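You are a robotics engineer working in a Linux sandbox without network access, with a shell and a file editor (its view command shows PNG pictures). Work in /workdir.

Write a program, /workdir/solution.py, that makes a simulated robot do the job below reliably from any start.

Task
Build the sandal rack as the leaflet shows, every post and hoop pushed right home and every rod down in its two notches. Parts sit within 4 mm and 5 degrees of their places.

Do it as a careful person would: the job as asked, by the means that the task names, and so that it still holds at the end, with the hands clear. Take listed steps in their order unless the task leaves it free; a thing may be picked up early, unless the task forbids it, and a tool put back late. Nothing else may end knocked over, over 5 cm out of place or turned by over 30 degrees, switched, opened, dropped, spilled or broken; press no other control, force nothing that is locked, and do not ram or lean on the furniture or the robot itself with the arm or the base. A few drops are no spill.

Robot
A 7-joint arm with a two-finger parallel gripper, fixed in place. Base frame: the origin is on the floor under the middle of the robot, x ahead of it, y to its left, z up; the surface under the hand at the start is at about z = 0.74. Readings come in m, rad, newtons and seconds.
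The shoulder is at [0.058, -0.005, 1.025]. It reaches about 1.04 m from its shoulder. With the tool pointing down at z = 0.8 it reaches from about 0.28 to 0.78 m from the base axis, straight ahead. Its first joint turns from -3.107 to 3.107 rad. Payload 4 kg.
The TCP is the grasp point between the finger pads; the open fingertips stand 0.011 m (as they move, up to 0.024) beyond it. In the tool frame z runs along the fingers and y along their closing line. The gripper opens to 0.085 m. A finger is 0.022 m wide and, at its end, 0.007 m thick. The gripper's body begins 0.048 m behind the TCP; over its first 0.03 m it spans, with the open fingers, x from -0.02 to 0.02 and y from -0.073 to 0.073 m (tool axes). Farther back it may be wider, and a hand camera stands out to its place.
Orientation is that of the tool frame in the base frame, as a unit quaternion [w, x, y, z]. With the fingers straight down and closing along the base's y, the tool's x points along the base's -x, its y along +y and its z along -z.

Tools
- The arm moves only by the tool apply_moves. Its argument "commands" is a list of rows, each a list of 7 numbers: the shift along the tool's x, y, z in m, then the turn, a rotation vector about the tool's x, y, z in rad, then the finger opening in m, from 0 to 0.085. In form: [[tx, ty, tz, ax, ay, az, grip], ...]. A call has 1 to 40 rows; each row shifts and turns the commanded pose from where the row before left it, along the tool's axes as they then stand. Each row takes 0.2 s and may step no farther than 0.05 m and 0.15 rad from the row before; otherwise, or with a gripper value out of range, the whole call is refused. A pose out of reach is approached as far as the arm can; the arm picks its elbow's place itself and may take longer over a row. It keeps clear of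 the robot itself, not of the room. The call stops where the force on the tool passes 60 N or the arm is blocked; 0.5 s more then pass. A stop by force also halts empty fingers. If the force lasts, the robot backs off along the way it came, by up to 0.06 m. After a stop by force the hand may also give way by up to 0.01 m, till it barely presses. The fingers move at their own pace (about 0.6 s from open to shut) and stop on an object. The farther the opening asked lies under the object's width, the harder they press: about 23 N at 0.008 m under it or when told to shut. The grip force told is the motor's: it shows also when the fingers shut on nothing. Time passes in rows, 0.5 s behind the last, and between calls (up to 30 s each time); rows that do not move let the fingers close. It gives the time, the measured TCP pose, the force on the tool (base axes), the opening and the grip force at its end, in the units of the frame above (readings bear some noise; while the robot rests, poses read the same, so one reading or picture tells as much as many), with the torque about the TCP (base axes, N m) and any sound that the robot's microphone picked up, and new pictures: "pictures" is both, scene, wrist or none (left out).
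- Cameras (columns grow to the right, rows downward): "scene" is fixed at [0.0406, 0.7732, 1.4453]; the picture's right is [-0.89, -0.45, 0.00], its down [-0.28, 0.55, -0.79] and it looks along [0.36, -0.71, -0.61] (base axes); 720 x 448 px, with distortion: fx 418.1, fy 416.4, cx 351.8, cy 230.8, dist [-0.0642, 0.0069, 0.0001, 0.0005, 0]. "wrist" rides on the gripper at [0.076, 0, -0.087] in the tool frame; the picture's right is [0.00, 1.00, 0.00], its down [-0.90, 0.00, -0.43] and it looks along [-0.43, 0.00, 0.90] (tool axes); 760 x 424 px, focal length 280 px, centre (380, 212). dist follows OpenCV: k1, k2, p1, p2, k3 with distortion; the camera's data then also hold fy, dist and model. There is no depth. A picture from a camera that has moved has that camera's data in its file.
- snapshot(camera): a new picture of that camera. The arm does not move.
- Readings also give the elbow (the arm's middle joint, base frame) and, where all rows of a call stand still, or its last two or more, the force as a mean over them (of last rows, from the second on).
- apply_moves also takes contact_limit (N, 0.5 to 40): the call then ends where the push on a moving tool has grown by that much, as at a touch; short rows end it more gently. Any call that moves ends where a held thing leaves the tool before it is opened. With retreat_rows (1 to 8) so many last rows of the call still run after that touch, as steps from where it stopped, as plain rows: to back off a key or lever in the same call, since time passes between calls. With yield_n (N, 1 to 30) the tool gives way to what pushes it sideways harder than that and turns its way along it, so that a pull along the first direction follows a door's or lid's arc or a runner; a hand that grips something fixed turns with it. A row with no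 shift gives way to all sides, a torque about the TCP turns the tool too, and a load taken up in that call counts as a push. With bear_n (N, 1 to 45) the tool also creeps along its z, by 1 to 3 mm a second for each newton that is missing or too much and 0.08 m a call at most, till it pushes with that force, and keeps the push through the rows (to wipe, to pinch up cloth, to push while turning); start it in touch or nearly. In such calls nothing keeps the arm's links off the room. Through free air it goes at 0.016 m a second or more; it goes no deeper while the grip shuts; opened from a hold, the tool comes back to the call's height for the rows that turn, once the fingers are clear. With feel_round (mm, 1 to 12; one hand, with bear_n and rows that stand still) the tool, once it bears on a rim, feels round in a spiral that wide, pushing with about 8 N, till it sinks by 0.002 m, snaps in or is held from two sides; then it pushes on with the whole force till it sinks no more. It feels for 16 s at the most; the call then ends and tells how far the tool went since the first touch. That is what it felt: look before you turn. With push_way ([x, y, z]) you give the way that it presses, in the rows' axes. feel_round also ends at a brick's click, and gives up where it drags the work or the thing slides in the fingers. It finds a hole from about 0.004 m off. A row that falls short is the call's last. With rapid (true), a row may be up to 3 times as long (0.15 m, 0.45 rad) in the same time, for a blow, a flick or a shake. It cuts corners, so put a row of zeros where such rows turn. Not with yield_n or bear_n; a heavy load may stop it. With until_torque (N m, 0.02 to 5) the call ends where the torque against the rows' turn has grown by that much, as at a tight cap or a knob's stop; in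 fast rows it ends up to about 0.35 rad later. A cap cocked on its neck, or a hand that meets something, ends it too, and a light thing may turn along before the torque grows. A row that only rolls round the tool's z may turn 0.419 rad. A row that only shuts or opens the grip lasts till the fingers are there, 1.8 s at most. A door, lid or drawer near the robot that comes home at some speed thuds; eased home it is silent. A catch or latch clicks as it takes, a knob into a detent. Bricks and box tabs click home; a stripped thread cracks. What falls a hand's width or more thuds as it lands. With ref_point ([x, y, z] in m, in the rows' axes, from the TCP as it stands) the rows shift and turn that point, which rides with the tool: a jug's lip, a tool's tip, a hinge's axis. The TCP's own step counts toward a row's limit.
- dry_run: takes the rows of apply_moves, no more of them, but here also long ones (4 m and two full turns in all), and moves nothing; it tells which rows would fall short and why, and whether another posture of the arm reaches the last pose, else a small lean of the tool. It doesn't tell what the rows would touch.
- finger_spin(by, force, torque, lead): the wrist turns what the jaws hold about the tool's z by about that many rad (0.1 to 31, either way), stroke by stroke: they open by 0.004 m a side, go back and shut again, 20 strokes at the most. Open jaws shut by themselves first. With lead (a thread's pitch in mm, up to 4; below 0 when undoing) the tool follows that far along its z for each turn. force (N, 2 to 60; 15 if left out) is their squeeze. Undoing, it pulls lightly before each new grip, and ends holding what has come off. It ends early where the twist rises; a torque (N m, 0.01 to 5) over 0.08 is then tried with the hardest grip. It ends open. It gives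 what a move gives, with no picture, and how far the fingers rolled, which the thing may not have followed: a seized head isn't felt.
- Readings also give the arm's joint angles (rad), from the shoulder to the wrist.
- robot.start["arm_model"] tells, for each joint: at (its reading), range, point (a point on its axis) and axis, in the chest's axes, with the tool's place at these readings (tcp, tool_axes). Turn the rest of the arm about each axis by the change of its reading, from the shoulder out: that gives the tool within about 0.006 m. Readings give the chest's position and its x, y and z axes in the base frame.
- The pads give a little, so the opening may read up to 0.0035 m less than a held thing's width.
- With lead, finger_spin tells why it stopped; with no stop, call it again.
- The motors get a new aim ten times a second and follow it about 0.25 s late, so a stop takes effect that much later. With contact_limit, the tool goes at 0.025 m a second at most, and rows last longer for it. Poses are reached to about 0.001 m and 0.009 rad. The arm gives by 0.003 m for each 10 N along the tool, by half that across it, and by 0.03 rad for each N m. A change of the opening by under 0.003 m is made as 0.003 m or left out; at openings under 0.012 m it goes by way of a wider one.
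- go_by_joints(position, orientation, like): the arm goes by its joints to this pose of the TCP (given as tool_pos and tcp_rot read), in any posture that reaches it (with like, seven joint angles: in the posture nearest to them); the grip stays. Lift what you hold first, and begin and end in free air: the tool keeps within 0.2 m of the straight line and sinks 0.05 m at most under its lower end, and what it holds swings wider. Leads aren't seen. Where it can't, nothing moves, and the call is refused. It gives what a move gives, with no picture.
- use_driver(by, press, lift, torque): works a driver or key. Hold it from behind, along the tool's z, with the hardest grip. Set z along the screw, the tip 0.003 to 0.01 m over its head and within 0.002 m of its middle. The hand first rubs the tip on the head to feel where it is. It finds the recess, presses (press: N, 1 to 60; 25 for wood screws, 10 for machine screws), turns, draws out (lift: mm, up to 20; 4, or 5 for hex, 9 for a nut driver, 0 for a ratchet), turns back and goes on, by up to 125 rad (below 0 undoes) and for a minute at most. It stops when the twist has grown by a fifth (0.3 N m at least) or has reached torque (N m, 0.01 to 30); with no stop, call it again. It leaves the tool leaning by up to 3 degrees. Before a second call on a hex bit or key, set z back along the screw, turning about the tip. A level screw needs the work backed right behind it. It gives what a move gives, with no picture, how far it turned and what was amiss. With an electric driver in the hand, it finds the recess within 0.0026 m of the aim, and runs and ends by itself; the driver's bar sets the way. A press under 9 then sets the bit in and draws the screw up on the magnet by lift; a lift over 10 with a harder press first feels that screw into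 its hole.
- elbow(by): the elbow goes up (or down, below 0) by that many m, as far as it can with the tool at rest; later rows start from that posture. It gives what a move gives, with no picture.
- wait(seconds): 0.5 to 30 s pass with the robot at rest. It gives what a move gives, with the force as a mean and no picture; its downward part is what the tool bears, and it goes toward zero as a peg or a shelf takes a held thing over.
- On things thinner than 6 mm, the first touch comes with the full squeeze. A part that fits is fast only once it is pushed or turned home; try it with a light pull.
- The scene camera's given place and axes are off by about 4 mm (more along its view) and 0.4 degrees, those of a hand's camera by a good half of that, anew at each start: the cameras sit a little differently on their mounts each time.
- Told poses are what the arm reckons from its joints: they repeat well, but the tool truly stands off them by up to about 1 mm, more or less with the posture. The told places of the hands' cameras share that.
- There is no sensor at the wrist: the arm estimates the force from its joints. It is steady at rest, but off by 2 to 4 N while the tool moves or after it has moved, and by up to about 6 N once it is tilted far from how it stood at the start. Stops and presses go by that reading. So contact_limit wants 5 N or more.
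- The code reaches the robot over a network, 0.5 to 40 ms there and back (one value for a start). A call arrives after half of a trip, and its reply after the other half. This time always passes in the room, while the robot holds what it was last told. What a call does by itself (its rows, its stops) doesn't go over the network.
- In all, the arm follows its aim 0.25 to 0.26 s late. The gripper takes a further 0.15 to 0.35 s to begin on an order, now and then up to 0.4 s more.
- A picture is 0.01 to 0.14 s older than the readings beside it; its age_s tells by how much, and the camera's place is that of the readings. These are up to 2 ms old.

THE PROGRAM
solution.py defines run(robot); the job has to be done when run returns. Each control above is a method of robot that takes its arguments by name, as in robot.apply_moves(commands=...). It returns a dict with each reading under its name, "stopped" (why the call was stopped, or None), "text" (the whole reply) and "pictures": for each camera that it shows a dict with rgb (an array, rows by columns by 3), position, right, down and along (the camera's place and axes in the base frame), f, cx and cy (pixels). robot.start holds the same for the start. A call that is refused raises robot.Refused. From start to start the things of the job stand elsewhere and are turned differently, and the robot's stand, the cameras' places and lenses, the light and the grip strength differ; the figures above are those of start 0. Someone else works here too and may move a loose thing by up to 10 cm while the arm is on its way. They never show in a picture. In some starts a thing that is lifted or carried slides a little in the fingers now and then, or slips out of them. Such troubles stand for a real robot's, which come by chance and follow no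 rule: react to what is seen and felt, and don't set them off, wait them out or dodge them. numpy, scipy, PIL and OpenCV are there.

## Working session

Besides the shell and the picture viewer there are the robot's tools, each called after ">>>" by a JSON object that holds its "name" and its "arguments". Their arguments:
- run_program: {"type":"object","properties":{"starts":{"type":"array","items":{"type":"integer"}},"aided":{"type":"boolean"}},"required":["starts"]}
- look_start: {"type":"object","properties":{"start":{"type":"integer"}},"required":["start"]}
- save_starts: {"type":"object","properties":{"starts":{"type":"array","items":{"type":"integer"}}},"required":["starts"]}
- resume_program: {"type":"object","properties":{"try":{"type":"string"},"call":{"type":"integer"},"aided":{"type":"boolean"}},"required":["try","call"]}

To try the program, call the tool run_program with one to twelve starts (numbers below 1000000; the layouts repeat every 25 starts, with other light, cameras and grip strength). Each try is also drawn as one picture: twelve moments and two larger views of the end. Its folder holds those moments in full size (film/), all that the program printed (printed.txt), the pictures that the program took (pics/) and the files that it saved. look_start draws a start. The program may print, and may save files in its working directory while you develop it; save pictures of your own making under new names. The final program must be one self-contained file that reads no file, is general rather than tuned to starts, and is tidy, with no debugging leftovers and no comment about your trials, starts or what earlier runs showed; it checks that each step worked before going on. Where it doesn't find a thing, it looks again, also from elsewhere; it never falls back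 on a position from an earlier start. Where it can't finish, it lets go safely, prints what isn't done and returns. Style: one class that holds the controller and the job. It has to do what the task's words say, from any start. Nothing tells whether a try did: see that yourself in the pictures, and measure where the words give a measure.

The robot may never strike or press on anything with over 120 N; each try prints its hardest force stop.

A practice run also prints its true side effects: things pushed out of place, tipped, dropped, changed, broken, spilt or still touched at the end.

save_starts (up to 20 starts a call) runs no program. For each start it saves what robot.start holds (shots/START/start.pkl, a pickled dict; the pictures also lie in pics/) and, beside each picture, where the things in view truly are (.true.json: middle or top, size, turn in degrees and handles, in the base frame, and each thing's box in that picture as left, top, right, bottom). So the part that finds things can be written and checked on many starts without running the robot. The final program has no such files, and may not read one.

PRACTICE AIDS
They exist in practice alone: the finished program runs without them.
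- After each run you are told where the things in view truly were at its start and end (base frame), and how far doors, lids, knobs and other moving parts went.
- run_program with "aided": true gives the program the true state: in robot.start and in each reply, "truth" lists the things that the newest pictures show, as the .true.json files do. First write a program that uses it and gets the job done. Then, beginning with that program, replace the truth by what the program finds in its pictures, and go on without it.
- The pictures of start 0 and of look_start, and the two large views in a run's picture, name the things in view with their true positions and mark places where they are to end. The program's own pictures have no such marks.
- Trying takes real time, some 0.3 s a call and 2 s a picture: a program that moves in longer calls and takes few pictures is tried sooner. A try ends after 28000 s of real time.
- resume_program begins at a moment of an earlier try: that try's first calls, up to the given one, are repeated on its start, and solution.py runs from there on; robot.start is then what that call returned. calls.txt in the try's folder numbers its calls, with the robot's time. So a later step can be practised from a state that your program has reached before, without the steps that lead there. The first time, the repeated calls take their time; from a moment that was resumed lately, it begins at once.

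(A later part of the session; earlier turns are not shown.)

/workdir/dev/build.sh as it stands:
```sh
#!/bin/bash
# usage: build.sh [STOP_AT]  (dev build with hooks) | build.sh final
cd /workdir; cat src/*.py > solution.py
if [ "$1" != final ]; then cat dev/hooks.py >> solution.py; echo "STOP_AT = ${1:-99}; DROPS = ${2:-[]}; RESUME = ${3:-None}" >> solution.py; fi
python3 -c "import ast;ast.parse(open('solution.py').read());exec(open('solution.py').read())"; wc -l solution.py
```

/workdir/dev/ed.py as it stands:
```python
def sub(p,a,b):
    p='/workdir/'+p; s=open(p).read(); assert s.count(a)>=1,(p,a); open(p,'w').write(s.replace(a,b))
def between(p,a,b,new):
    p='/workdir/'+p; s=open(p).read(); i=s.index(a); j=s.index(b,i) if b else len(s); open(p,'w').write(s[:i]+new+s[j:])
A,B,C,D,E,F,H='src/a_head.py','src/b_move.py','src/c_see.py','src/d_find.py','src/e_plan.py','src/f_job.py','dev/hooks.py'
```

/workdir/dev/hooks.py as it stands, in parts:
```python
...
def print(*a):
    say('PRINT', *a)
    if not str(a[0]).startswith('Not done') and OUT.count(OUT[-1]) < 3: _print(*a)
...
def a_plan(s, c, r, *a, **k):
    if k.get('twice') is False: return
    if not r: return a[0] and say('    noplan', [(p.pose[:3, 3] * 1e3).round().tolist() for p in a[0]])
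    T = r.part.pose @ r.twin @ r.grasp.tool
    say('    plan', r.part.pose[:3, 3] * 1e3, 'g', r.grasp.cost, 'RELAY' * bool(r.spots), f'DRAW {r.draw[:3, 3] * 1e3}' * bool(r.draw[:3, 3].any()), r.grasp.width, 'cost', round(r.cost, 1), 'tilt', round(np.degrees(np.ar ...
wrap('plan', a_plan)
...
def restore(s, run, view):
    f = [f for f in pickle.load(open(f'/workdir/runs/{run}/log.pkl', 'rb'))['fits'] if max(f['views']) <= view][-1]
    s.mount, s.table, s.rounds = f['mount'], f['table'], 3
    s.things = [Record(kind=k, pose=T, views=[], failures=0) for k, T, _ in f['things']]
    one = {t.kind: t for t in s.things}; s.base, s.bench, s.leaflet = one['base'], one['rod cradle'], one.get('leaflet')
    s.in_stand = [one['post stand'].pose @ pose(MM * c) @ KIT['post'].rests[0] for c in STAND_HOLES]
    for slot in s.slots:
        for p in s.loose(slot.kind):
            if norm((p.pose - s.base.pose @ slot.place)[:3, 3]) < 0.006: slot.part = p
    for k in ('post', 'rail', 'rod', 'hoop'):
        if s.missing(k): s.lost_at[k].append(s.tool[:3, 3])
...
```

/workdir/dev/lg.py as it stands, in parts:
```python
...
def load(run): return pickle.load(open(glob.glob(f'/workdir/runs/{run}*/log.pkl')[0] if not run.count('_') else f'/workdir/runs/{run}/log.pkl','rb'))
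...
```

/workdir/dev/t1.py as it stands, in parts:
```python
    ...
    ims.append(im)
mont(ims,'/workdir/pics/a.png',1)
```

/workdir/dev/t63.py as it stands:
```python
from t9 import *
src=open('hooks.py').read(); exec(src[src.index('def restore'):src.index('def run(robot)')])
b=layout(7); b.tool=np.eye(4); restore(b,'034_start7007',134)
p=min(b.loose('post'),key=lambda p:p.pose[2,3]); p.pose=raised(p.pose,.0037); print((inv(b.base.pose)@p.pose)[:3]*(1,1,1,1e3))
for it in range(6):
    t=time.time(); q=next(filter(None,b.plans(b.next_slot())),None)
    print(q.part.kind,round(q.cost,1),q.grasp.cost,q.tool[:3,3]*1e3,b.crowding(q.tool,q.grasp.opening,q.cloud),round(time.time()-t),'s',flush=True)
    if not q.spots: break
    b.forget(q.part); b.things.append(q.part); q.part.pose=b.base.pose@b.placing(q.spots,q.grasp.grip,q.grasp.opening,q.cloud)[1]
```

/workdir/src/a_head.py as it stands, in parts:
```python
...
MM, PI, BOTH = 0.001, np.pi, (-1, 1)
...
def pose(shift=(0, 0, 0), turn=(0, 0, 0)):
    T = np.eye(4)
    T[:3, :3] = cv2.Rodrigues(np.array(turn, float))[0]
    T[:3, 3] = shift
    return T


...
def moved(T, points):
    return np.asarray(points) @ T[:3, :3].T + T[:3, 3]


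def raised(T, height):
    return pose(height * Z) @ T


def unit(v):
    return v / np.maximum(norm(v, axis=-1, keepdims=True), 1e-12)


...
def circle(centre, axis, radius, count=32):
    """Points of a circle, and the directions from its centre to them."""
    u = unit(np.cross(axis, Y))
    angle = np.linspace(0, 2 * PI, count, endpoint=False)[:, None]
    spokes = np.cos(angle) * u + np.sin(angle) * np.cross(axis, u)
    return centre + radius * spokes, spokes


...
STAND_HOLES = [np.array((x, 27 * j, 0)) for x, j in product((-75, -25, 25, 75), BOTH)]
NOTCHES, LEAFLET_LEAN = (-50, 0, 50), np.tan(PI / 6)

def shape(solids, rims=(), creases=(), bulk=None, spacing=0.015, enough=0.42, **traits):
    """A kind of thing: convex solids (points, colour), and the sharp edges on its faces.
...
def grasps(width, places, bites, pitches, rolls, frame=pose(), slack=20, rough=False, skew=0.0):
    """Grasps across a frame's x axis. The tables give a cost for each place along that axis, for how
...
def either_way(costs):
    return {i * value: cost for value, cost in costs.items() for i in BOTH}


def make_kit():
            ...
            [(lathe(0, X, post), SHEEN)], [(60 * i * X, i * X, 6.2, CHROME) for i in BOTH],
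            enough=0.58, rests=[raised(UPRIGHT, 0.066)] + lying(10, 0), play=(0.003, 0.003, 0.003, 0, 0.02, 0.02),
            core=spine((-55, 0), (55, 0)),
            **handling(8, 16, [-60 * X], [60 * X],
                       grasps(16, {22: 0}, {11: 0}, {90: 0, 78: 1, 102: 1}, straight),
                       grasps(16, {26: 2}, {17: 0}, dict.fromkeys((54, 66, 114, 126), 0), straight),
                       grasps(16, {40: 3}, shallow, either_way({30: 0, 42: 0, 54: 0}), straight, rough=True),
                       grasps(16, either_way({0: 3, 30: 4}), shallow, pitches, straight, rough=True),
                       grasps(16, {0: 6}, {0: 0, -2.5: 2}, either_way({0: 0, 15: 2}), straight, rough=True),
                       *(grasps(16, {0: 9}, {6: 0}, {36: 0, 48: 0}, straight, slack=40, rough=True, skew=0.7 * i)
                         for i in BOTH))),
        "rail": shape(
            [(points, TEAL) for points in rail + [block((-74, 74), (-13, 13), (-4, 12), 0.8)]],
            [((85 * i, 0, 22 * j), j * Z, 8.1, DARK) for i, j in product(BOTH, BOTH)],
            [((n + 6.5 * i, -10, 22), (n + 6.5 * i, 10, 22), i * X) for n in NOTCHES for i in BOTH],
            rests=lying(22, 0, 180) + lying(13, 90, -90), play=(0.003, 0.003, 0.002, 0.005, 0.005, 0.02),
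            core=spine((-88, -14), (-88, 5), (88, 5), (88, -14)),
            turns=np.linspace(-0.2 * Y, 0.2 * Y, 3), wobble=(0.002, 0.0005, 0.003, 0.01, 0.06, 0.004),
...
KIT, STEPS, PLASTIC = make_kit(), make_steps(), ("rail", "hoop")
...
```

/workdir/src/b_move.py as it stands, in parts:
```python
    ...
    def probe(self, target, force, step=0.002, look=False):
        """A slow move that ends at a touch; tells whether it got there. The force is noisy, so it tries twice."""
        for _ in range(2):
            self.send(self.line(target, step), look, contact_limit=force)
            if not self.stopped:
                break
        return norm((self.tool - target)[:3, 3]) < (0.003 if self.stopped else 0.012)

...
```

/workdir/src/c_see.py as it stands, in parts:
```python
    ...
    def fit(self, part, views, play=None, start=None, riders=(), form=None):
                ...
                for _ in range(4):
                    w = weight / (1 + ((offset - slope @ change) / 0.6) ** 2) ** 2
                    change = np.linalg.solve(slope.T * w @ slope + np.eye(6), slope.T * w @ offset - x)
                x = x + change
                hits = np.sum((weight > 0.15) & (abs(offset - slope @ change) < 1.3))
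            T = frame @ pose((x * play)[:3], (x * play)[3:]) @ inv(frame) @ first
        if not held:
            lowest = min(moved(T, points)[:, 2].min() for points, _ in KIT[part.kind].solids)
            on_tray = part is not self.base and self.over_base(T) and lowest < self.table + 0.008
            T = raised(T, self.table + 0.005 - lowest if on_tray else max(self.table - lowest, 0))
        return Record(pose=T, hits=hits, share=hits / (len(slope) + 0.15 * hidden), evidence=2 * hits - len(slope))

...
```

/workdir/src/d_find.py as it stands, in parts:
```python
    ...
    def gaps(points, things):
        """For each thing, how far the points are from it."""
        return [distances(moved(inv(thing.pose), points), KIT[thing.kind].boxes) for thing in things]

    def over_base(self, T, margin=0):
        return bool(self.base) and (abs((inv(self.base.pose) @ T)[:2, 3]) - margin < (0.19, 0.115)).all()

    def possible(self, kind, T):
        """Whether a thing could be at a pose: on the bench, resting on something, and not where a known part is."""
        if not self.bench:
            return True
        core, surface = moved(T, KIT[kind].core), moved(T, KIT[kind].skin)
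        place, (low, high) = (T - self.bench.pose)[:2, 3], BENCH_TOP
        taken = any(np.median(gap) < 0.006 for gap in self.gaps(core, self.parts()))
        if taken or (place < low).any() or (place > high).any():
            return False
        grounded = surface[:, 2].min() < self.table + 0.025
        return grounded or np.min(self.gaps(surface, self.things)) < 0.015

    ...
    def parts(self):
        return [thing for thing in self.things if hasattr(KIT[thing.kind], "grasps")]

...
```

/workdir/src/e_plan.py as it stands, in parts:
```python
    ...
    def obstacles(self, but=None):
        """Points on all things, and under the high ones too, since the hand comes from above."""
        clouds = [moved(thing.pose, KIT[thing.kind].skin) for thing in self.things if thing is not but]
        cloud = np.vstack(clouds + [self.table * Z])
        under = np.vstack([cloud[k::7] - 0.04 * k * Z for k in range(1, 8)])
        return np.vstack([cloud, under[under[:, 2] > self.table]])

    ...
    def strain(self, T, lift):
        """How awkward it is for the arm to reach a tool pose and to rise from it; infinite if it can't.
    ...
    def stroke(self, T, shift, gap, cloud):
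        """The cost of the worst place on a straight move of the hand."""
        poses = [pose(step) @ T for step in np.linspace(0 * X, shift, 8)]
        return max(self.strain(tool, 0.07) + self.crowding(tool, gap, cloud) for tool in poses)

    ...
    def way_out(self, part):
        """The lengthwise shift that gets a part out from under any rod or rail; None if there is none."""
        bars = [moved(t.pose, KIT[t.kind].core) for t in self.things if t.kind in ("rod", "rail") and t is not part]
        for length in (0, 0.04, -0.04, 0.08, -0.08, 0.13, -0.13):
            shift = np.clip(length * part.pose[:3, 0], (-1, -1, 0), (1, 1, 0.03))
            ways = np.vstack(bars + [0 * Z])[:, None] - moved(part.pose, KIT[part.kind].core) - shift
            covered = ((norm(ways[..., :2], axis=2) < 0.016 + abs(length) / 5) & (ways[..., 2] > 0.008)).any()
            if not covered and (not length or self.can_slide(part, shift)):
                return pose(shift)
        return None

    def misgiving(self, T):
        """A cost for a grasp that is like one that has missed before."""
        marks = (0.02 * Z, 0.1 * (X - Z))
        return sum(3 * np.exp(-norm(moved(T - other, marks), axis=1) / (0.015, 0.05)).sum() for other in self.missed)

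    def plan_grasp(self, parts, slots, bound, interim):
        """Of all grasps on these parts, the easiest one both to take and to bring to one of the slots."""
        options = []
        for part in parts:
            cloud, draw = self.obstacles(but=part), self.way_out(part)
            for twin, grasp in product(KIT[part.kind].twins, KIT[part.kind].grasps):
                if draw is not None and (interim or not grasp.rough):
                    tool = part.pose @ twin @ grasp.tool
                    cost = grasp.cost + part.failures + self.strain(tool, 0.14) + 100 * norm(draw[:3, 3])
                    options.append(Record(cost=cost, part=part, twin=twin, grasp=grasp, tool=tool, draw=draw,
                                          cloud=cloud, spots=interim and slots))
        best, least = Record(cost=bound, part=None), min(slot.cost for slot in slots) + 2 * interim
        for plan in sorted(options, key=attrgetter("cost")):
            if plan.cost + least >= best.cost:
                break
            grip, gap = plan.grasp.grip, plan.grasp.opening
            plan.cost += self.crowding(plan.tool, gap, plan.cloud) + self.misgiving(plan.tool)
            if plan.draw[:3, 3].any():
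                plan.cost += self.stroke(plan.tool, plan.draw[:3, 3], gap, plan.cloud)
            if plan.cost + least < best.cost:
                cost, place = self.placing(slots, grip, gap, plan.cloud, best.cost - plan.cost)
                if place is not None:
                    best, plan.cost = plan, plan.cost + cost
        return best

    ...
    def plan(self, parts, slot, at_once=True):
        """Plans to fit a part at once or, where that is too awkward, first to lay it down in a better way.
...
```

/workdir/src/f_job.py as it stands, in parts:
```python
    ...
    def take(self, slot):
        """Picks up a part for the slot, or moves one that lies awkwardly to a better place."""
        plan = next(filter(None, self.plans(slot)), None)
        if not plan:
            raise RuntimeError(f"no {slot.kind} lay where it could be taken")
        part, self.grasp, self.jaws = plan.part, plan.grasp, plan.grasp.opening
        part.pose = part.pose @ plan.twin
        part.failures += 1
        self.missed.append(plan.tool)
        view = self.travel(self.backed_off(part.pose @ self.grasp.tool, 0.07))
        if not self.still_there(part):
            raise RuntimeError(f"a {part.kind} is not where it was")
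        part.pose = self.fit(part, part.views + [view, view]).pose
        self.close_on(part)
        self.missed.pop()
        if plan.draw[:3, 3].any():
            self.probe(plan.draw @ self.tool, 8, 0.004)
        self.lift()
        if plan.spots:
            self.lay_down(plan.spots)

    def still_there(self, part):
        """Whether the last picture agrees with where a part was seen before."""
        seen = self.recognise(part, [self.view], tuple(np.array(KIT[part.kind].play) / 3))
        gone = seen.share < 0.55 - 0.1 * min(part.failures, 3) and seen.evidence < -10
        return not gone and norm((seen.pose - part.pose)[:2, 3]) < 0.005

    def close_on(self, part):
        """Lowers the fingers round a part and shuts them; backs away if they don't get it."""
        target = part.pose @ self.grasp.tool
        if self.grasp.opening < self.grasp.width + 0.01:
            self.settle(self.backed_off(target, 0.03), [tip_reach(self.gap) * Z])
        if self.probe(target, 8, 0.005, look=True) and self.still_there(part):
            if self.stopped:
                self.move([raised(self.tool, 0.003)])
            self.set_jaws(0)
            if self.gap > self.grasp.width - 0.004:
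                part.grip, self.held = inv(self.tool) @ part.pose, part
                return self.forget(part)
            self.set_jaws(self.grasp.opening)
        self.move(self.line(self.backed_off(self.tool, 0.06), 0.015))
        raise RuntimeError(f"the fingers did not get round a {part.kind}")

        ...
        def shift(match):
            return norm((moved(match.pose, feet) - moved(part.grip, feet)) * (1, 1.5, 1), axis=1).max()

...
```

>>> {"name": "run_program", "arguments": {"starts": [3,9], "aided": true}}

```text
start 3: the program ran to its end; ended at 1409 s after 336 calls; force stops 0; side effects: none; picture: runs/038_start3/film.png
truly, at the start (base frame, m): rack base middle [0.537, -0.11, 0.755], turned -83.0 degrees; short post middle [0.383, -0.395, 0.806], turned -90.0 degrees; short post middle [0.383, -0.445, 0.806], turned -90.0 degrees; short post middle [0.383, -0.495, 0.806], turned -90.0 degrees; short post middle [0.383, -0.545, 0.806], turned -90.0 degrees; side rail middle [0.617, -0.362, 0.762], turned -84.0 degrees; side rail middle [0.635, -0.43, 0.762], turned -86.0 degrees; shelf rod middle [0.327, 0.322, 0.749], turned -87.0 degrees; shelf rod middle [0.39, 0.306, 0.758], turned -90.0 degrees; shelf rod middle [0.458, 0.34, 0.758], turned -90.0 degrees; short post middle [0.437, -0.395, 0.806], turned -90.0 degrees; short post middle [0.437, -0.445, 0.806], turned -90.0 degrees; short post middle [0.437, -0.495, 0.806], turned -90.0 degrees; short post middle [0.437, -0.545, 0.806], turned -90.0 degrees; side rail middle [0.677, -0.536, 0.762], turned 75.0 degrees; side rail middle [0.512, -0.607, 0.762], turned 161.0 degrees
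truly, at the end (base frame, m): rack base middle [0.547, -0.105, 0.755], turned -84.0 degrees; short post middle [0.383, -0.445, 0.806], turned -90.0 degrees; short post middle [0.383, -0.495, 0.806], turned -90.0 degrees; short post middle [0.383, -0.545, 0.806], turned -90.0 degrees; side rail middle [0.617, -0.362, 0.762], turned -84.0 degrees; side rail middle [0.635, -0.43, 0.762], turned -86.0 degrees; shelf rod middle [0.327, 0.322, 0.749], turned -87.0 degrees; shelf rod middle [0.39, 0.306, 0.758], turned -90.0 degrees; shelf rod middle [0.458, 0.34, 0.758], turned -90.0 degrees; short post middle [0.646, -0.058, 0.753], turned -174.0 degrees; short post middle [0.625, -0.078, 0.753], turned 6.0 degrees; short post middle [0.528, 0.07, 0.753], turned -84.0 degrees; short post middle [0.437, -0.545, 0.806], turned -90.0 degrees; side rail middle [0.677, -0.536, 0.762], turned 75.0 degrees; side rail middle [0.512, -0.607, 0.762], turned 161.0 degrees; shelf rod middle [0.503, 0.34, 0.758], turned -90.0 degrees
Setback: the fingers did not get round a post.
Setback: a post slipped out of the fingers.
Setback: the fingers did not get round a post.
Setback: a post slipped out of the fingers.
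ived)
    ~~~~~~~~~^^^^^^^^^^^^^^^^^^^^^^^^^^^^^^^^^^^^^
  File "solution.py", line 397, in move
    raise RuntimeError(f"the arm fell short ({self.stopped})")
RuntimeError: the arm fell short (None)

filled 1 calls 336 views 219 real 1426 cpu 470 MB 324 true[ 30.5 104.1  12.5]est[array([ 34.5, 103.7,  13.1])] po0.1/0.0 true[-17.7  88.5  12.5]est[array([ 310.1, -122.2,    8.6]), array([-34.2,  99.7,  16.9])]

start 9: the program ran to its end; ended at 1988 s after 460 calls; force stops 0; side effects: none; picture: runs/038_start9/film.png
truly, at the start (base frame, m): rack base middle [0.484, -0.128, 0.755], turned -90.0 degrees; short post middle [0.283, -0.445, 0.806], turned -90.0 degrees; short post middle [0.283, -0.495, 0.806], turned -90.0 degrees; short post middle [0.283, -0.545, 0.806], turned -90.0 degrees; short post middle [0.283, -0.595, 0.806], turned -90.0 degrees; side rail middle [0.581, -0.379, 0.762], turned -81.0 degrees; side rail middle [0.585, -0.445, 0.762], turned -89.0 degrees; shelf rod middle [0.268, 0.29, 0.758], turned -90.0 degrees; shelf rod middle [0.225, 0.257, 0.749], turned -91.0 degrees; shelf rod middle [0.358, 0.29, 0.758], turned -90.0 degrees; short post middle [0.337, -0.445, 0.806], turned -90.0 degrees; short post middle [0.337, -0.495, 0.806], turned -90.0 degrees; short post middle [0.337, -0.545, 0.806], turned -90.0 degrees; short post middle [0.337, -0.595, 0.806], turned -90.0 degrees; side rail middle [0.565, -0.551, 0.762], turned -75.0 degrees; side rail middle [0.465, -0.673, 0.762], turned 115.0 degrees
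truly, at the end (base frame, m): rack base middle [0.491, -0.089, 0.755], turned -92.0 degrees; short post middle [0.571, -0.252, 0.805], turned 54.0 degrees; short post middle [0.489, 0.075, 0.753], turned -98.0 degrees; short post middle [0.283, -0.545, 0.806], turned -90.0 degrees; short post middle [0.283, -0.595, 0.806], turned -90.0 degrees; side rail middle [0.581, -0.379, 0.762], turned -81.0 degrees; side rail middle [0.585, -0.445, 0.762], turned -89.0 degrees; shelf rod middle [0.268, 0.29, 0.758], turned -90.0 degrees; shelf rod middle [0.225, 0.257, 0.749], turned -91.0 degrees; shelf rod middle [0.358, 0.29, 0.758], turned -90.0 degrees; short post middle [0.401, -0.246, 0.805], turned 99.0 degrees; short post middle [0.337, -0.595, 0.806], turned -90.0 degrees; side rail middle [0.565, -0.551, 0.762], turned -75.0 degrees; side rail middle [0.465, -0.673, 0.762], turned 115.0 degrees; shelf rod middle [0.403, 0.29, 0.758], turned -90.0 degrees; shelf rod middle [0.446, 0.29, 0.758], turned -90.0 degrees
Setback: the fingers did not get round a post.
Setback: a post slipped out of the fingers.
Setback: a post slipped out of the fingers.
Setback: the fingers did not get round a post.
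Setback: a post is not where it was.
filled 2 calls 460 views 297 real 2237 cpu 884 MB 344 true[ 30.8 100.1  13. ]est[array([ 34.3, 101.3,  18.1])] po0.2/0.0 true[-19.2 105.   13. ]est[array([-19.3, 107.3,  13.2])] po0.8/0.0 true[  1.  177.7  13. ]est[array([  1. , 179.8,  13.7])]
```

```bash
cd /workdir; for r in 038_start9 038_start3; do echo == $r; grep -E "find post|  plan |noplan|PRINT|SLOT|laid|SETUP|STOP|probe [0-9]+ (8|30) " runs/$r/trace.txt | cut -c1-150 | sed -n '2,200p' | head -75; done
```

```text
== 038_start9
  SETUP 3
SLOT 0 post call 15 view 14 t 50.4
    probe 18 8 left [0.2 0.1 0.2] z 862.2 F [-0.8, 2.1, -1.4]  gap 0.0367
    probe 20 30 left [-0.4 -0.1 -0. ] z 902.3 F [-0.4, 1.6, -1.8]  gap 0.016
    probe 30 8 left [-0.7 -0.1  0.2] z 795.4 F [1.6, 0.9, -3.7]  gap 0.0364
  laid [ 413.1 -100.2  753.4] [-0.01, -0.0, 1.0] [([0.414, -0.097, 0.753], 90)]
    probe 39 8 left [0.2 0.1 0.7] z 772.6 F [0.2, -1.3, -0.8]  gap 0.0
    probe 41 8 left [0.2 0.2 0.6] z 772.5 F [2.0, -0.8, -0.7]  gap 0.0
  find post 1 [[380, -93, 758, 0.78, 190.0]] views 25
SLOT 0 post call 62 view 45 t 272.7
    plan [379.5 -97.8 757.8] g 3 RELAY  0.016 cost 12.2 tilt 37 [0.5 1.1 0.4]
    probe 65 8 left [-0.4 -0.6 -0.2] z 782.9 F [-1.3, -0.3, 0.4]  gap 0.0364
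PRINT Setback: the fingers did not get round a post.
SLOT 0 post call 76 view 55 t 320.9
    plan [378.9 -93.8 758.4] g 3.8 RELAY  0.016 cost 15.7 tilt 42 [0.6 1.1 0.3]
    probe 79 8 left [ 0.1  0.4 -0.4] z 778.6 F [1.0, -2.4, 1.0]  gap 0.0367
    probe 81 30 left [-0.5  0.7 -0.2] z 818.4 F [-1.4, -2.1, -1.6]  gap 0.0164
PRINT Setback: a post slipped out of the fingers.
  find post 1 [[399, -94, 754, 0.8, 186.0]] views 58
SLOT 0 post call 100 view 72 t 410.7
    plan [399.2 -93.5 754.2] g 3 RELAY  0.016 cost 18.8 tilt 31 [0.5 1.  0.5]
    probe 103 8 left [ 0.7 -0.6 -0.3] z 773.1 F [-1.7, 0.2, 0.6]  gap 0.0356
    probe 105 30 left [-0.5  0.5  0.2] z 813.4 F [0.3, -1.1, -1.6]  gap 0.0157
    probe 114 8 left [ 0.2 -0.7 -0.6] z 866.9 F [3.8, -2.1, -1.9]  gap 0.0364
  laid [ 409.  -385.1  800. ] [1.0, -0.0, -0.0] []
SLOT 0 post call 124 view 84 t 513.1
    plan [ 409.  -385.1  800. ] g 0   0.016 cost 0.0 tilt 0 [ 0.   0.9 -0. ]
    probe 127 8 left [-0.5 -0.5 -0.3] z 845.9 F [1.6, 0.7, -0.9]  gap 0.0364
    probe 129 30 left [ 0.4 -0.4 -0.5] z 885.6 F [-1.1, -0.7, -1.3]  gap 0.0157
  SETUP 3.8
SLOT 1 post call 140 view 91 t 555.9
    probe 143 8 left [ 0.1 -1.4  0.4] z 824.2 F [2.5, -0.6, -1.6]  gap 0.0364
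    probe 145 30 left [-0.3  0.   0.2] z 864.8 F [1.7, -1.8, -2.9]  gap 0.016
    probe 153 8 left [-0.1  0.4 -0.1] z 790.7 F [3.1, -0.3, -4.1]  gap 0.0364
  laid [ 555.4 -109.6  753.3] [0.01, 0.0, 1.0] [([0.557, -0.106, 0.753], 90)]
    probe 167 8 left [0.2 0.6 0.3] z 772.2 F [1.2, -1.0, -0.7]  gap 0.0
    probe 168 8 left [0.5 0.2 0.6] z 772.5 F [-0.8, 0.2, -1.3]  gap 0.0
  find post 1 [[588, -108, 753, 0.71, 242.0]] views 105
SLOT 1 post call 193 view 127 t 762.6
    plan [ 588.7 -107.4  753. ] g 6 RELAY  0.016 cost 24.2 tilt 0 [0.  0.8 1.4]
    probe 196 8 left [ 0.1  0.9 -0.6] z 776.7 F [-0.6, -2.8, -1.4]  gap 0.036
    probe 198 30 left [-1.1 -0.1 -1.4] z 815.6 F [2.3, 0.2, -4.2]  gap 0.0173
PRINT Setback: a post slipped out of the fingers.
  find post 1 [[582, -109, 758, 0.66, 150.0]] views 130
SLOT 1 post call 211 view 142 t 862.4
    plan [ 581.8 -108.6  757.6] g 3 RELAY  0.016 cost 13.4 tilt 37 [-0.7  1.  -0.8]
    probe 215 8 left [ 1.2  0.8 -0.4] z 780.7 F [2.6, 0.3, -2.2]  gap 0.0364
PRINT Setback: the fingers did not get round a post.
  find post 1 [] views 144
SLOT 1 post call 229 view 152 t 946.8
    plan [ 584.  -108.7  757.4] g 3.6 RELAY  0.016 cost 16.6 tilt 31 [-0.7  0.9 -0.9]
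    probe 232 8 left [0.5 0.3 0.1] z 777.5 F [2.0, 1.0, -2.8]  gap 0.0364
    probe 234 30 left [-0.9 -1.  -0.7] z 817.4 F [0.3, -0.5, -5.6]  gap 0.0184
PRINT Setback: a post slipped out of the fingers.
  find post 1 [[566, -106, 754, 0.73, 216.0]] views 155
SLOT 1 post call 254 view 169 t 1060.1
    plan [ 565.7 -105.8  754.3] g 3 RELAY  0.016 cost 16.1 tilt 41 [-0.8  1.1 -0.7]
    probe 258 8 left [-0.3  0.5  0.3] z 772.5 F [1.7, -0.9, -3.4]  gap 0.0364
    probe 260 30 left [-0.5  0.1 -0.2] z 812.7 F [0.4, 1.0, -5.0]  gap 0.016
    probe 269 8 left [ 0.2 -0.1  0.2] z 876.2 F [1.7, -0.4, 0.9]  gap 0.0364
  laid [ 419.6 -392.8  800. ] [1.0, 0.0, -0.0] [([0.421, -0.393, 0.8], 0)]
SLOT 1 post call 276 view 179 t 1157.2
    plan [ 419.6 -392.8  800. ] g 0   0.016 cost 0.0 tilt 0 [0.  0.9 0.1]
    probe 279 8 left [ 0.3  0.5 -0.2] z 846.0 F [1.1, 0.1, -1.5]  gap 0.0364
    probe 281 30 left [-0.4  0.1 -0.8] z 885.6 F [0.4, 0.3, -1.4]  gap 0.016
  SETUP 3.6
SLOT 2 post call 292 view 186 t 1197.9
    probe 296 8 left [-0.3 -0.7 -0.4] z 819.4 F [1.1, 1.2, -0.3]  gap 0.0364
    probe 298 30 left [-0.7 -0.1  0. ] z 859.6 F [0.9, 1.2, -2.5]  gap 0.016
    probe 306 8 left [-0.3 -0.2  0.2] z 797.9 F [3.9, -3.3, -1.7]  gap 0.0364
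  laid [489.4  29.7 753.8] [-0.02, 0.0, 1.0] [([0.493, 0.027, 0.753], 90)]
    probe 318 8 left [ 0.5 -0.4  0.4] z 772.3 F [0.1, -1.4, -0.8]  gap 0.0
    probe 319 8 left [ 0.7 -0.6  1.1] z 773.0 F [0.3, -3.4, -0.8]  gap 0.0
  find post 1 [[495, 56, 754, 0.78, 275.0]] views 198
SLOT 2 post call 342 view 219 t 1399.5
== 038_start3
  SETUP 3
SLOT 0 post call 17 view 15 t 53.3
    probe 21 8 left [ 0.4  0.6 -0.5] z 857.6 F [-2.7, -1.6, 2.2]  gap 0.0363
    probe 23 30 left [-0.4 -0.1  0.7] z 898.3 F [-1.9, -2.0, 0.5]  gap 0.0159
    probe 31 8 left [-0.1 -0.4  0.5] z 800.4 F [1.5, 0.7, -0.4]  gap 0.0363
  laid [465.6 -91.1 753.7] [-0.01, -0.01, 1.0] [([0.465, -0.088, 0.753], 90)]
    probe 42 8 left [0.9 0.  0.9] z 773.3 F [0.6, -1.7, 1.4]  gap 0.0
    probe 44 8 left [ 0.2 -0.2  0.7] z 773.1 F [2.0, -0.7, 0.3]  gap 0.0
  find post 1 [[429, -88, 754, 0.76, 181.0]] views 27
SLOT 0 post call 65 view 47 t 277.8
    plan [425.6 -91.9 753.7] g 6 RELAY  0.016 cost 26.9 tilt 0 [0.  0.5 1.2]
    probe 68 8 left [ 0.4  0.6 -0. ] z 777.8 F [0.6, -0.9, 1.4]  gap 0.0359
PRINT Setback: the fingers did not get round a post.
SLOT 0 post call 79 view 57 t 334.1
    plan [429.7 -89.  753.8] g 6 RELAY  0.016 cost 32.9 tilt 0 [ 0.   0.5 -2. ]
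    probe 82 8 left [ 0.2  0.1 -0.5] z 777.3 F [1.4, -1.8, 0.7]  gap 0.0363
PRINT Setback: a post slipped out of the fingers.
  find post 1 [[437, -91, 754, 0.75, 187.0]] views 60
SLOT 0 post call 99 view 72 t 420.9
    plan [437.5 -91.3 753.9] g 8 RELAY  0.016 cost 35.1 tilt 1 [-0.   0.5 -1.9]
    probe 103 8 left [-0.3 -0.8 -0.3] z 780.4 F [0.3, -0.6, 0.7]  gap 0.0363
PRINT Setback: the fingers did not get round a post.
  find post 1 [] views 74
SLOT 0 post call 117 view 82 t 504.6
    plan [426.  -91.  753.9] g 6 RELAY  0.016 cost 39.1 tilt 0 [-0.   0.4 -1.9]
    probe 120 8 left [-0.8 -0.6 -0.9] z 777.4 F [1.4, -0.4, 0.2]  gap 0.0366
PRINT Setback: a post slipped out of the fingers.
  find post 1 [[457, -429, 749, 0.71, 103.0]] views 85
SLOT 0 post call 137 view 97 t 605.5
    plan [ 383.7 -394.4  806.2] g 0   0.016 cost 0.0 tilt 0 [0.  0.9 0.3]
    probe 139 8 left [ 0.4  0.9 -0.1] z 852.1 F [0.1, -1.5, 1.5]  gap 0.0355
    probe 141 30 left [-0.9 -0.  -0.1] z 891.8 F [-0.2, -0.4, -1.3]  gap 0.0159
  SETUP 3.6
SLOT 1 post call 154 view 104 t 678.5
    probe 157 8 left [-0.7  0.5  0.8] z 820.6 F [-1.9, -0.8, 1.4]  gap 0.0363
    probe 159 30 left [-1.3 -0.4 -0.5] z 860.5 F [-2.6, -0.7, -1.3]  gap 0.0159
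    probe 168 8 left [ 0.2  0.1 -0.1] z 799.1 F [1.3, 1.6, -0.4]  gap 0.0363
  laid [596.5 -83.1 753.6] [0.0, 0.0, 1.0] [([0.625, -0.061, 0.753], 90), ([0.597, -0.081, 0.753], 90)]
    probe 180 8 left [0.5 0.5 0.5] z 772.9 F [0.3, -0.6, 1.0]  gap 0.0
    probe 181 8 left [ 0.2 -0.2  0.7] z 773.1 F [-2.4, -2.0, 1.6]  gap 0.0
  find post 1 [[633, -60, 757, 0.71, 244.0]] views 116
SLOT 1 post call 204 view 137 t 875.3
    plan [635.2 -61.3 756.6] g 3 RELAY  0.016 cost 15.8 tilt 39 [-0.8  1.1 -0.9]
    probe 207 8 left [0.2 0.5 0.5] z 782.5 F [-1.6, -0.5, 1.3]  gap 0.0363
PRINT Setback: the fingers did not get round a post.
SLOT 1 post call 218 view 147 t 927.9
    plan [635.2 -60.5 757.6] g 3.6 RELAY  0.016 cost 17.8 tilt 31 [-0.7  0.9 -1. ]
    probe 222 8 left [ 0.6 -0.1  4.8] z 784.0 F [-3.8, 0.0, 10.8]  gap 0.0374
PRINT Setback: the fingers did not get round a post.
  find post 1 [[624, -79, 755, 0.74, 164.0]] views 150
SLOT 1 post call 236 view 158 t 987.0
    plan [624.2 -78.8 754.5] g 3 RELAY  0.016 cost 19.9 tilt 55 [-1.1  1.2  2.5]
    probe 241 8 left [ 0.8 -1.1 11.6] z 782.6 F [-1.4, -0.5, 2.0] stop gap 0.0363
PRINT Setback: the fingers did not get round a post.
SLOT 1 post call 253 view 169 t 1066.0
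    plan [623.9 -79.  754. ] g 4.6 RELAY  0.016 cost 21.4 tilt 35 [0.6 1.3 0.8]
    probe 257 8 left [ 0.5 -0.6 12.1] z 785.7 F [2.9, 0.8, 4.0] stop gap 0.0355
PRINT Setback: the fingers did not get round a post.
SLOT 1 post call 269 view 180 t 1124.7
    plan [624.  -78.6 754.3] g 4.6 RELAY  0.016 cost 24.4 tilt 37 [-0.8  1.  -0.9]
    probe 273 8 left [ 2.7  1.2 11. ] z 785.0 F [-2.0, -1.1, 2.9] stop gap 0.0363
PRINT Setback: the fingers did not get round a post.
SLOT 1 post call 285 view 191 t 1196.0
    plan [624.  -78.5 754. ] g 9 RELAY  0.016 cost 26.4 tilt 36 [1.  0.8 0.9]
    probe 289 8 left [ 1.9 -2.3  7.4] z 780.9 F [2.8, 2.1, 2.1] stop gap 0.0562
PRINT Setback: the fingers did not get round a post.
SLOT 1 post call 301 view 202 t 1267.5
    plan [624.1 -78.5 753.9] g 3 RELAY  0.016 cost 27.4 tilt 42 [-0.8  1.1 -0.8]
    probe 305 8 left [ 1.1  0.6 11.9] z 784.6 F [-2.2, 0.3, 1.1] stop gap 0.0363
PRINT Setback: the fingers did not get round a post.
  SETUP 3
SLOT 1 post call 306 view 205 t 1305.6
    probe 311 8 left [-0.6 -0.  -0.5] z 857.4 F [-1.9, 0.1, 4.0]  gap 0.0363
    probe 313 30 left [-0.3  0.1 -0. ] z 897.4 F [-2.7, -1.0, 1.0]  gap 0.0159
    probe 321 8 left [-0.4  0.8  0.1] z 800.1 F [-0.8, -1.0, 0.7]  gap 0.0363
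```

```bash
cd /workdir/dev; cat mont.py; cat > t65.py <<'E'
from off import *
run=sys.argv[1]; L=pickle.load(open(f'/workdir/runs/{run}/log.pkl','rb')); ims=[]
for k in map(int,sys.argv[2:]):
    v=L['views'][k]; im=cv2.imdecode(v['jpg'],1)
    f=[f for f in L['fits'] if max(f['views'])<=k][-1]; cam=v['told']@f['mount']
    T=[t for t in v['truth'] if t['name']=='short post' and t['centre'][2]<.77]
    if not T: continue
    t=T[0]; c=np.array(t['centre']); P=pose(c,np.radians(t['yaw']+90)*Z)
    px=lambda p:(lambda q:q[...,:2]/q[...,2:]*v['f']+v['centre'])(moved(inv(cam),p))
    s=3; big=cv2.resize(im[:,:,::-1],None,fx=s,fy=s,interpolation=cv2.INTER_CUBIC); m=(px(c)*s).astype(int)
    hull=cv2.convexHull(((px(moved(P,KIT['post'].solids[0][0]))+.5)*s).astype(np.int32))
    for p in hull[:,0]: cv2.circle(big,tuple(p.tolist()),1,(0,0,255),-1)
    x,y=np.clip(m-200,0,np.array(big.shape[1::-1])-400); crop=big[y:y+400,x:x+400].copy(); cv2.putText(crop,f'{k} d{norm(cam[:3,3]-c):.2f}',(5,20),0,.6,(0,255,255),2); ims.append(crop)
while len(ims)%4: ims.append(ims[0]*0)
cv2.imwrite('/workdir/pics/a.png',np.vstack([np.hstack(ims[i:i+4]) for i in range(0,len(ims),4)]))
E
python3 t65.py 038_start9 24 41 42 43 44 45 46 56 123 124 127 128; grep -n -A6 "SLOT 0 post call 62" ../runs/038_start9/trace.txt | cut -c1-160;  grep -n -A6 "SLOT 1 post call 193" ../runs/038_start9/trace.txt | cut -c1-160; tail -12 ../runs/038_start9/trace.txt | cut -c1-200
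```

```text
import sys, cv2, numpy as np
def mont(files,out,cols=2,scale=1.0):
    ims=[cv2.imread(f) if isinstance(f,str) else f for f in files]
    ims=[cv2.resize(i,None,fx=scale,fy=scale,interpolation=cv2.INTER_CUBIC if scale>1 else cv2.INTER_AREA) for i in ims]
    h=max(i.shape[0] for i in ims); w=max(i.shape[1] for i in ims)
    rows=(len(ims)+cols-1)//cols
    M=np.zeros((rows*h,cols*w,3),np.uint8)
    for k,i in enumerate(ims):
        r,c=divmod(k,cols); M[r*h:r*h+i.shape[0],c*w:c*w+i.shape[1]]=i
    cv2.imwrite(out,M)
if __name__=='__main__':
    mont(sys.argv[4:],sys.argv[1],int(sys.argv[2]),float(sys.argv[3]))
88:SLOT 0 post call 62 view 45 t 272.7
89-    plan [379.5 -97.8 757.8] g 3 RELAY  0.016 cost 12.2 tilt 37 [0.5 1.1 0.4]
90-    probe 64 10 left [-0.4 -0.  -0.9] z 851.4 F [1.7, -2.8, 1.2]  gap 0.0364
91-    fit 57 post [45] [-2.1, 1.2, 0.1, -2.9, 0.3, 2.9] 0.68 59
92-    fit 58 post [45] [1.5, 0.7, 0.1, -1.5, -0.3, -3.6] 0.55 17
93-    fit 59 post [45] [-2.1, 1.1, 0.1, -2.3, 0.2, 2.2] 0.68 59
94-    fit 60 post [44, 45, 45] [-2.2, 1.9, 0.4, -7.9, 0.4, 4.6] 0.61 121
282:SLOT 1 post call 193 view 127 t 762.6
283-    plan [ 588.7 -107.4  753. ] g 6 RELAY  0.016 cost 24.2 tilt 0 [0.  0.8 1.4]
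284-    probe 195 10 left [-0.4 -0.  -0.2] z 847.0 F [-0.1, -2.0, -1.8]  gap 0.036
285-    fit 183 post [127] [-0.1, 0.3, -0.0, -0.1, 0.0, 1.0] 0.62 26
286-    fit 184 post [127] [-1.8, 0.5, 0.0, 0.7, -0.0, -0.9] 0.44 -12
287-    fit 185 post [127] [-0.1, 0.3, 0.0, 0.0, -0.0, 1.4] 0.63 28
288-    fit 186 post [126, 127, 127] [-1.2, 0.3, 0.1, 1.3, 0.0, -22.4] 0.64 145
  find post 1 [[485, 83, 753, 0.61, 71.0]] views 283
SLOT 2 post call 454 view 295 t 1939.0
    plan [485.5  83.3 753.4] g 10 RELAY  0.016 cost 40.7 tilt 27 [ 0.5  0.9 -0.3]
    probe 456 10 left [-0.1  0.4 -0.5] z 844.0 F [1.4, -2.1, 1.4]  gap 0.0356
    fit 498 post [295] [0.3, -1.5, -0.0, -0.0, -0.2, 1.3] 0.44 -13
    fit 499 post [295] [0.2, 0.4, -0.0, 0.0, -0.0, 1.0] 0.56 16
    fit 500 post [295] [0.2, -1.5, -0.0, -0.1, -0.3, 1.9] 0.44 -15
    fit 501 post [294, 295, 295] [2.5, -1.6, 0.9, 3.7, 17.4, -6.8] 0.53 47
    probe 457 8 left [-0.2 -0.1  1.1] z 781.7 F [2.2, -1.9, -1.0]  gap 0.0356
    fit 502 post [296] [0.5, -0.7, -0.2, -0.6, -4.2, 11.7] 0.9 185
PRINT Setback: the fingers did not get round a post.
PRINT filled 2 calls 460 views 297 real 2237 cpu 884 MB 344 true[ 30.8 100.1  13. ]est[array([ 34.3, 101.3,  18.1])] po0.2/0.0 true[-19.2 105.   13. ]est[array([-19.3, 107.3,  13.2])] po0.8/0.0 true[ 
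```

View /workdir/pics/a.png

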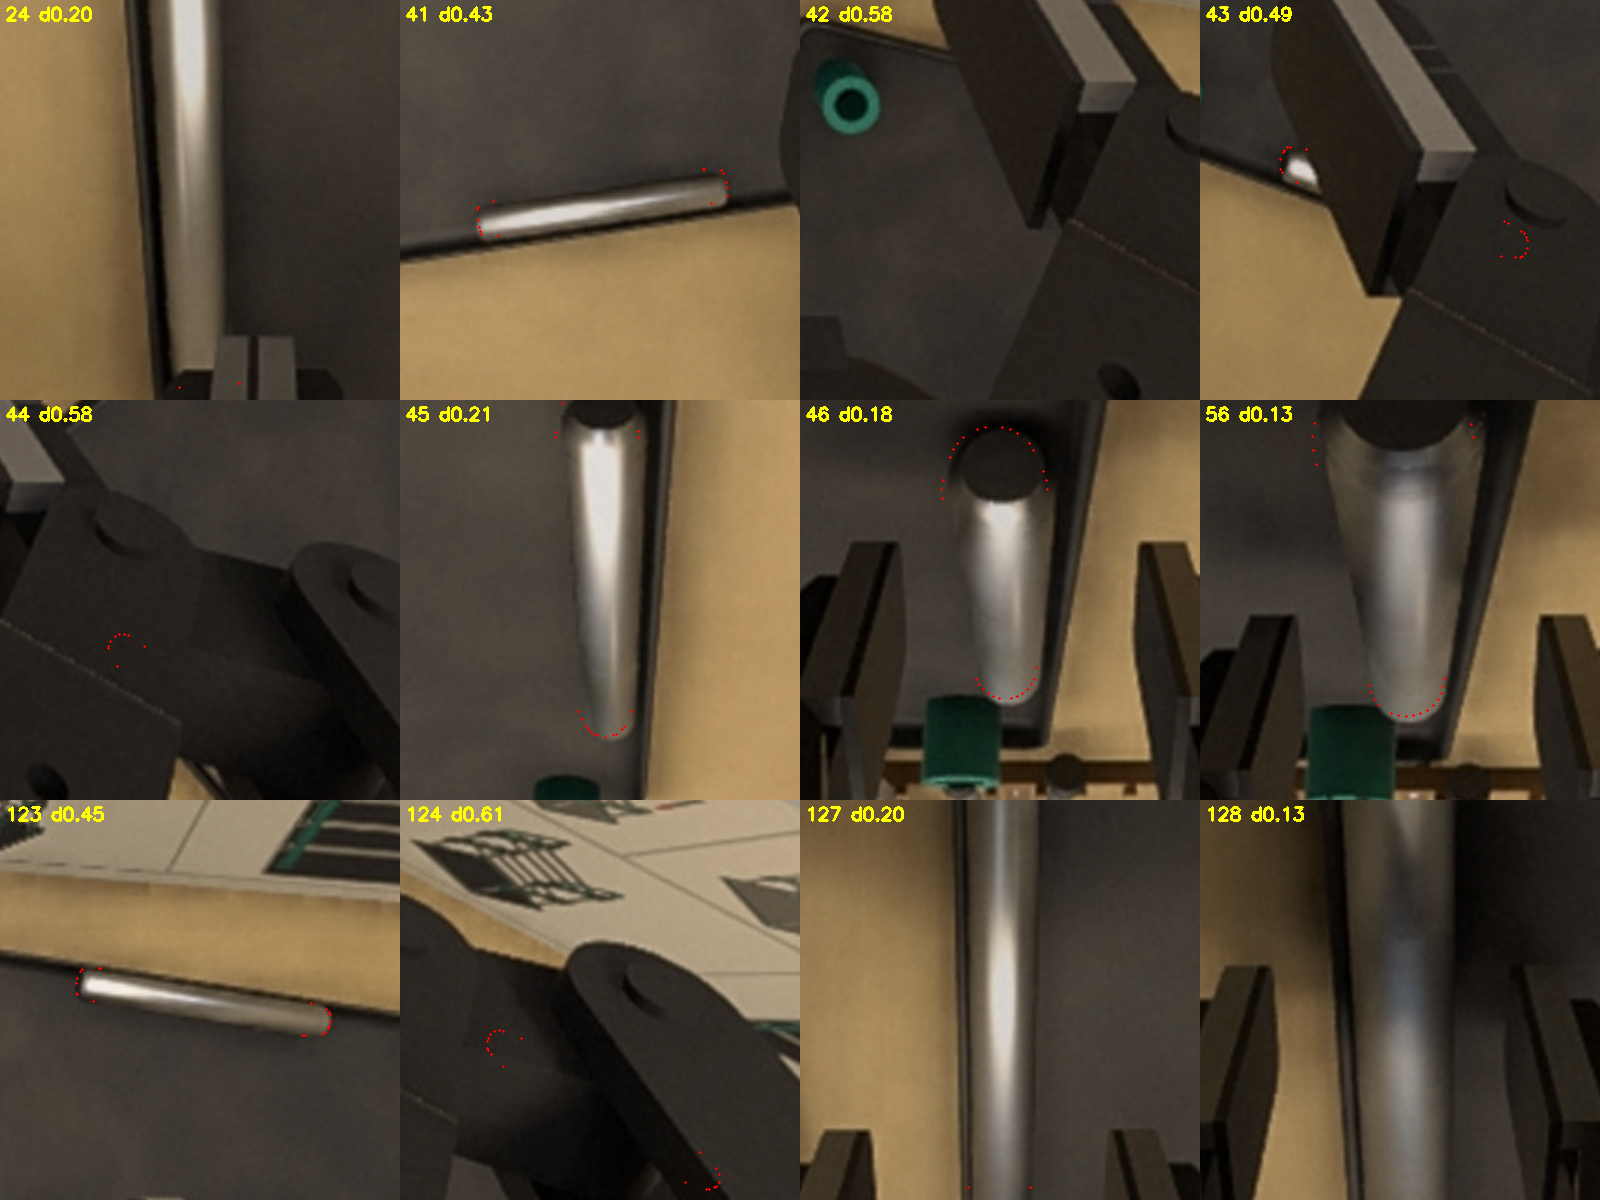

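```bash
cd /workdir/dev; cat > tt.py <<'E'
from ed import *
sub(A,'''                       grasps(16, {0: 6}, {0: 0, -2.5: 2}, either_way({0: 0, 15: 2}), straight, rough=True),
''','')
sub(C,'''            on_tray = part is not self.base and self.over_base(T) and lowest < self.table + 0.008
            T = raised(T, self.table + 0.005 - lowest if on_tray else max(self.table - lowest, 0))
''','''            T = raised(T, self.table + 0.013 - T[2, 3] if self.on_tray(part.kind, T) else max(self.table - lowest, 0))
''')
sub(D,'''    def possible(self, kind, T):''','''    def on_tray(self, kind, T):
        """Whether this is a post that lies flat in the base's tray."""
        return kind == "post" and abs(T[2, 0]) < 0.07 and T[2, 3] < self.table + 0.024 and self.over_base(T, -0.004)

    def possible(self, kind, T):''')
sub(E,'''    def misgiving(self, T):''','''    def rake(self, part):
        """The sideways shift that gets a post in the tray far enough from the rim for a finger to go down there."""
        ways = (0, 0.035, -0.035) if self.on_tray(part.kind, part.pose) else ()
        shifts = [way * unit(np.cross(Z, part.pose[:3, 0])) for way in ways]
        return next((shift for shift in shifts if self.over_base(pose(shift) @ part.pose, -0.037)), 0 * X)

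    def misgiving(self, T):''')
sub(E,'cloud, draw = self.obstacles(but=part), self.way_out(part)','cloud, rake, draw = self.obstacles(but=part), self.rake(part), self.way_out(part)')
sub(E,'''                    tool = part.pose @ twin @ grasp.tool
                    cost = grasp.cost + part.failures + self.strain(tool, 0.14) + 100 * norm(draw[:3, 3])
                    options.append(Record(cost=cost, part=part, twin=twin, grasp=grasp, tool=tool, draw=draw,
                                          cloud=cloud, spots=interim and slots))
''','''                    tool = pose(rake) @ part.pose @ twin @ grasp.tool
                    cost = grasp.cost + part.failures + self.strain(tool, 0.14) + 100 * norm(draw)
                    options.append(Record(cost=cost, part=part, twin=twin, grasp=grasp, tool=tool, rake=rake,
                                          draw=draw, cloud=cloud, spots=interim and slots))
''')
sub(E,'''            if plan.draw[:3, 3].any():
                plan.cost += self.stroke(plan.tool, plan.draw[:3, 3], gap, plan.cloud)
''','''            for start, shift in ((raised(plan.tool, OVER_RIM), -plan.rake), (plan.tool, plan.draw)):
                if shift.any() and plan.cost + least < best.cost:
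                    plan.cost += self.stroke(start, shift, gap, plan.cloud)
''')
sub(E,"                return pose(shift)\n","                return shift\n")
sub(F,'''        self.close_on(part)
        self.missed.pop()
        if plan.draw[:3, 3].any():
            self.probe(plan.draw @ self.tool, 8, 0.004)
''','''        self.close_on(part, plan.rake)
        self.missed.pop()
        if plan.draw.any():
            self.probe(pose(plan.draw) @ self.tool, 8, 0.004)
''')
sub(F,'''    def close_on(self, part):
        """Lowers the fingers round a part and shuts them; backs away if they don't get it."""
        target = part.pose @ self.grasp.tool
''','''    def close_on(self, part, rake):
        """Lowers the fingers round a part, rakes it clear if need be, and shuts them; backs away if they miss it."""
        if rake.any():
            self.probe(raised(part.pose @ self.grasp.tool, OVER_RIM), 8, 0.005)
            part.pose = pose(rake) @ part.pose
            self.probe(raised(part.pose @ self.grasp.tool, OVER_RIM), 8)
        target = part.pose @ self.grasp.tool
''')
sub(F,'look=True) and self.still_there(part):','look=True) and (rake.any() or self.still_there(part)):')
sub(A,'NOTCHES, LEAFLET_LEAN = (-50, 0, 50), np.tan(PI / 6)','NOTCHES, LEAFLET_LEAN, OVER_RIM = (-50, 0, 50), np.tan(PI / 6), 7 * MM')
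sub(H,"f'DRAW {r.draw[:3, 3] * 1e3}' * bool(r.draw[:3, 3].any())","f'DRAW {r.draw * 1e3}' * bool(r.draw.any()), 'RAKE' * bool(r.rake.any())")
E
python3 tt.py; grep -l "draw\[" *.py
cat > t66.py <<'E'
from off import *
L=pickle.load(open('/workdir/runs/038_start3/log.pkl','rb')); ims=[]
for k in range(85,97):
    v=L['views'][k]; im=cv2.imdecode(v['jpg'],1)[:,:,::-1].copy(); f=L['fits'][-1]; cam=v['told']@f['mount']
    q=moved(inv(cam),(.457,-.429,.749)); m=q[:2]/q[2]*v['f']+v['centre']
    if q[2]>0 and (m>0).all() and (m<(760,424)).all():
        big=cv2.resize(im,None,fx=2,fy=2); m=(m*2).astype(int); cv2.circle(big,tuple(m.tolist()),4,(0,0,255),1); x,y=np.clip(m-200,0,np.array(big.shape[1::-1])-400); ims.append(big[y:y+400,x:x+400])
cv2.imwrite('/workdir/pics/a.png',np.hstack(ims[:4]))
print([(k,(T[:3,3]*1e3).round().tolist(),T[:3,0].round(2).tolist()) for k,T,_ in [f for f in L['fits'] if max(f['views'])<=98][-1]['things'] if k in('post stand',) or k=='post' and T[2,3]<.77])
E
python3 t66.py
```

```text
tt.py
[('post stand', [410.0, -469.0, 740.0], [-0.0, 1.0, 0.0]), ('post', [457.0, -429.0, 749.0], [-0.01, 1.0, -0.01])]
```

View /workdir/pics/a.png

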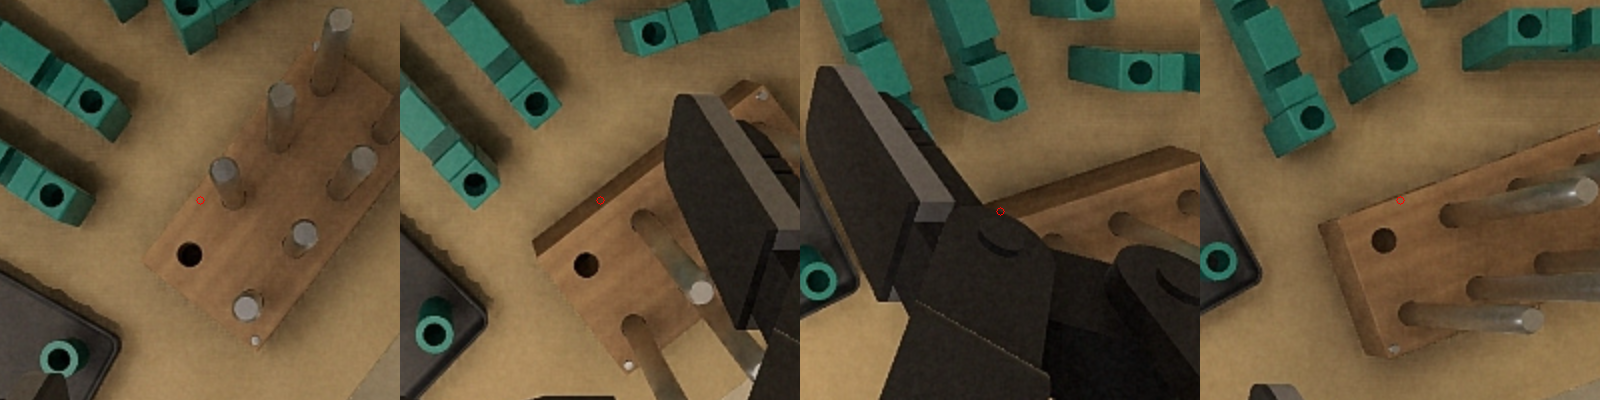

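```bash
cd /workdir/dev; cat > tt.py <<'E'
from ed import *
sub(D,'''and not where a known part is."""''','''and not within a known thing."""''')
sub(D,'''        taken = any(np.median(gap) < 0.006 for gap in self.gaps(core, self.parts()))
''','''        taken = any(np.median(gap) < least for things, least in ((self.parts(), 0.006), (self.things, 0.001))
                    for gap in self.gaps(core, things))
''')
E
python3 tt.py; cd ..; dev/build.sh 99 '[[-3]]'; cd dev; OMP_NUM_THREADS=1 timeout 550 python3 t63.py
```

```text
1646 solution.py
[[  1.     0.03  -0.01  46.22]
 [ -0.03   1.     0.   106.01]
 [  0.01  -0.     1.    13.55]]
rod 0.3 0 [363.26 391.07 767.61] 0 84 s
```

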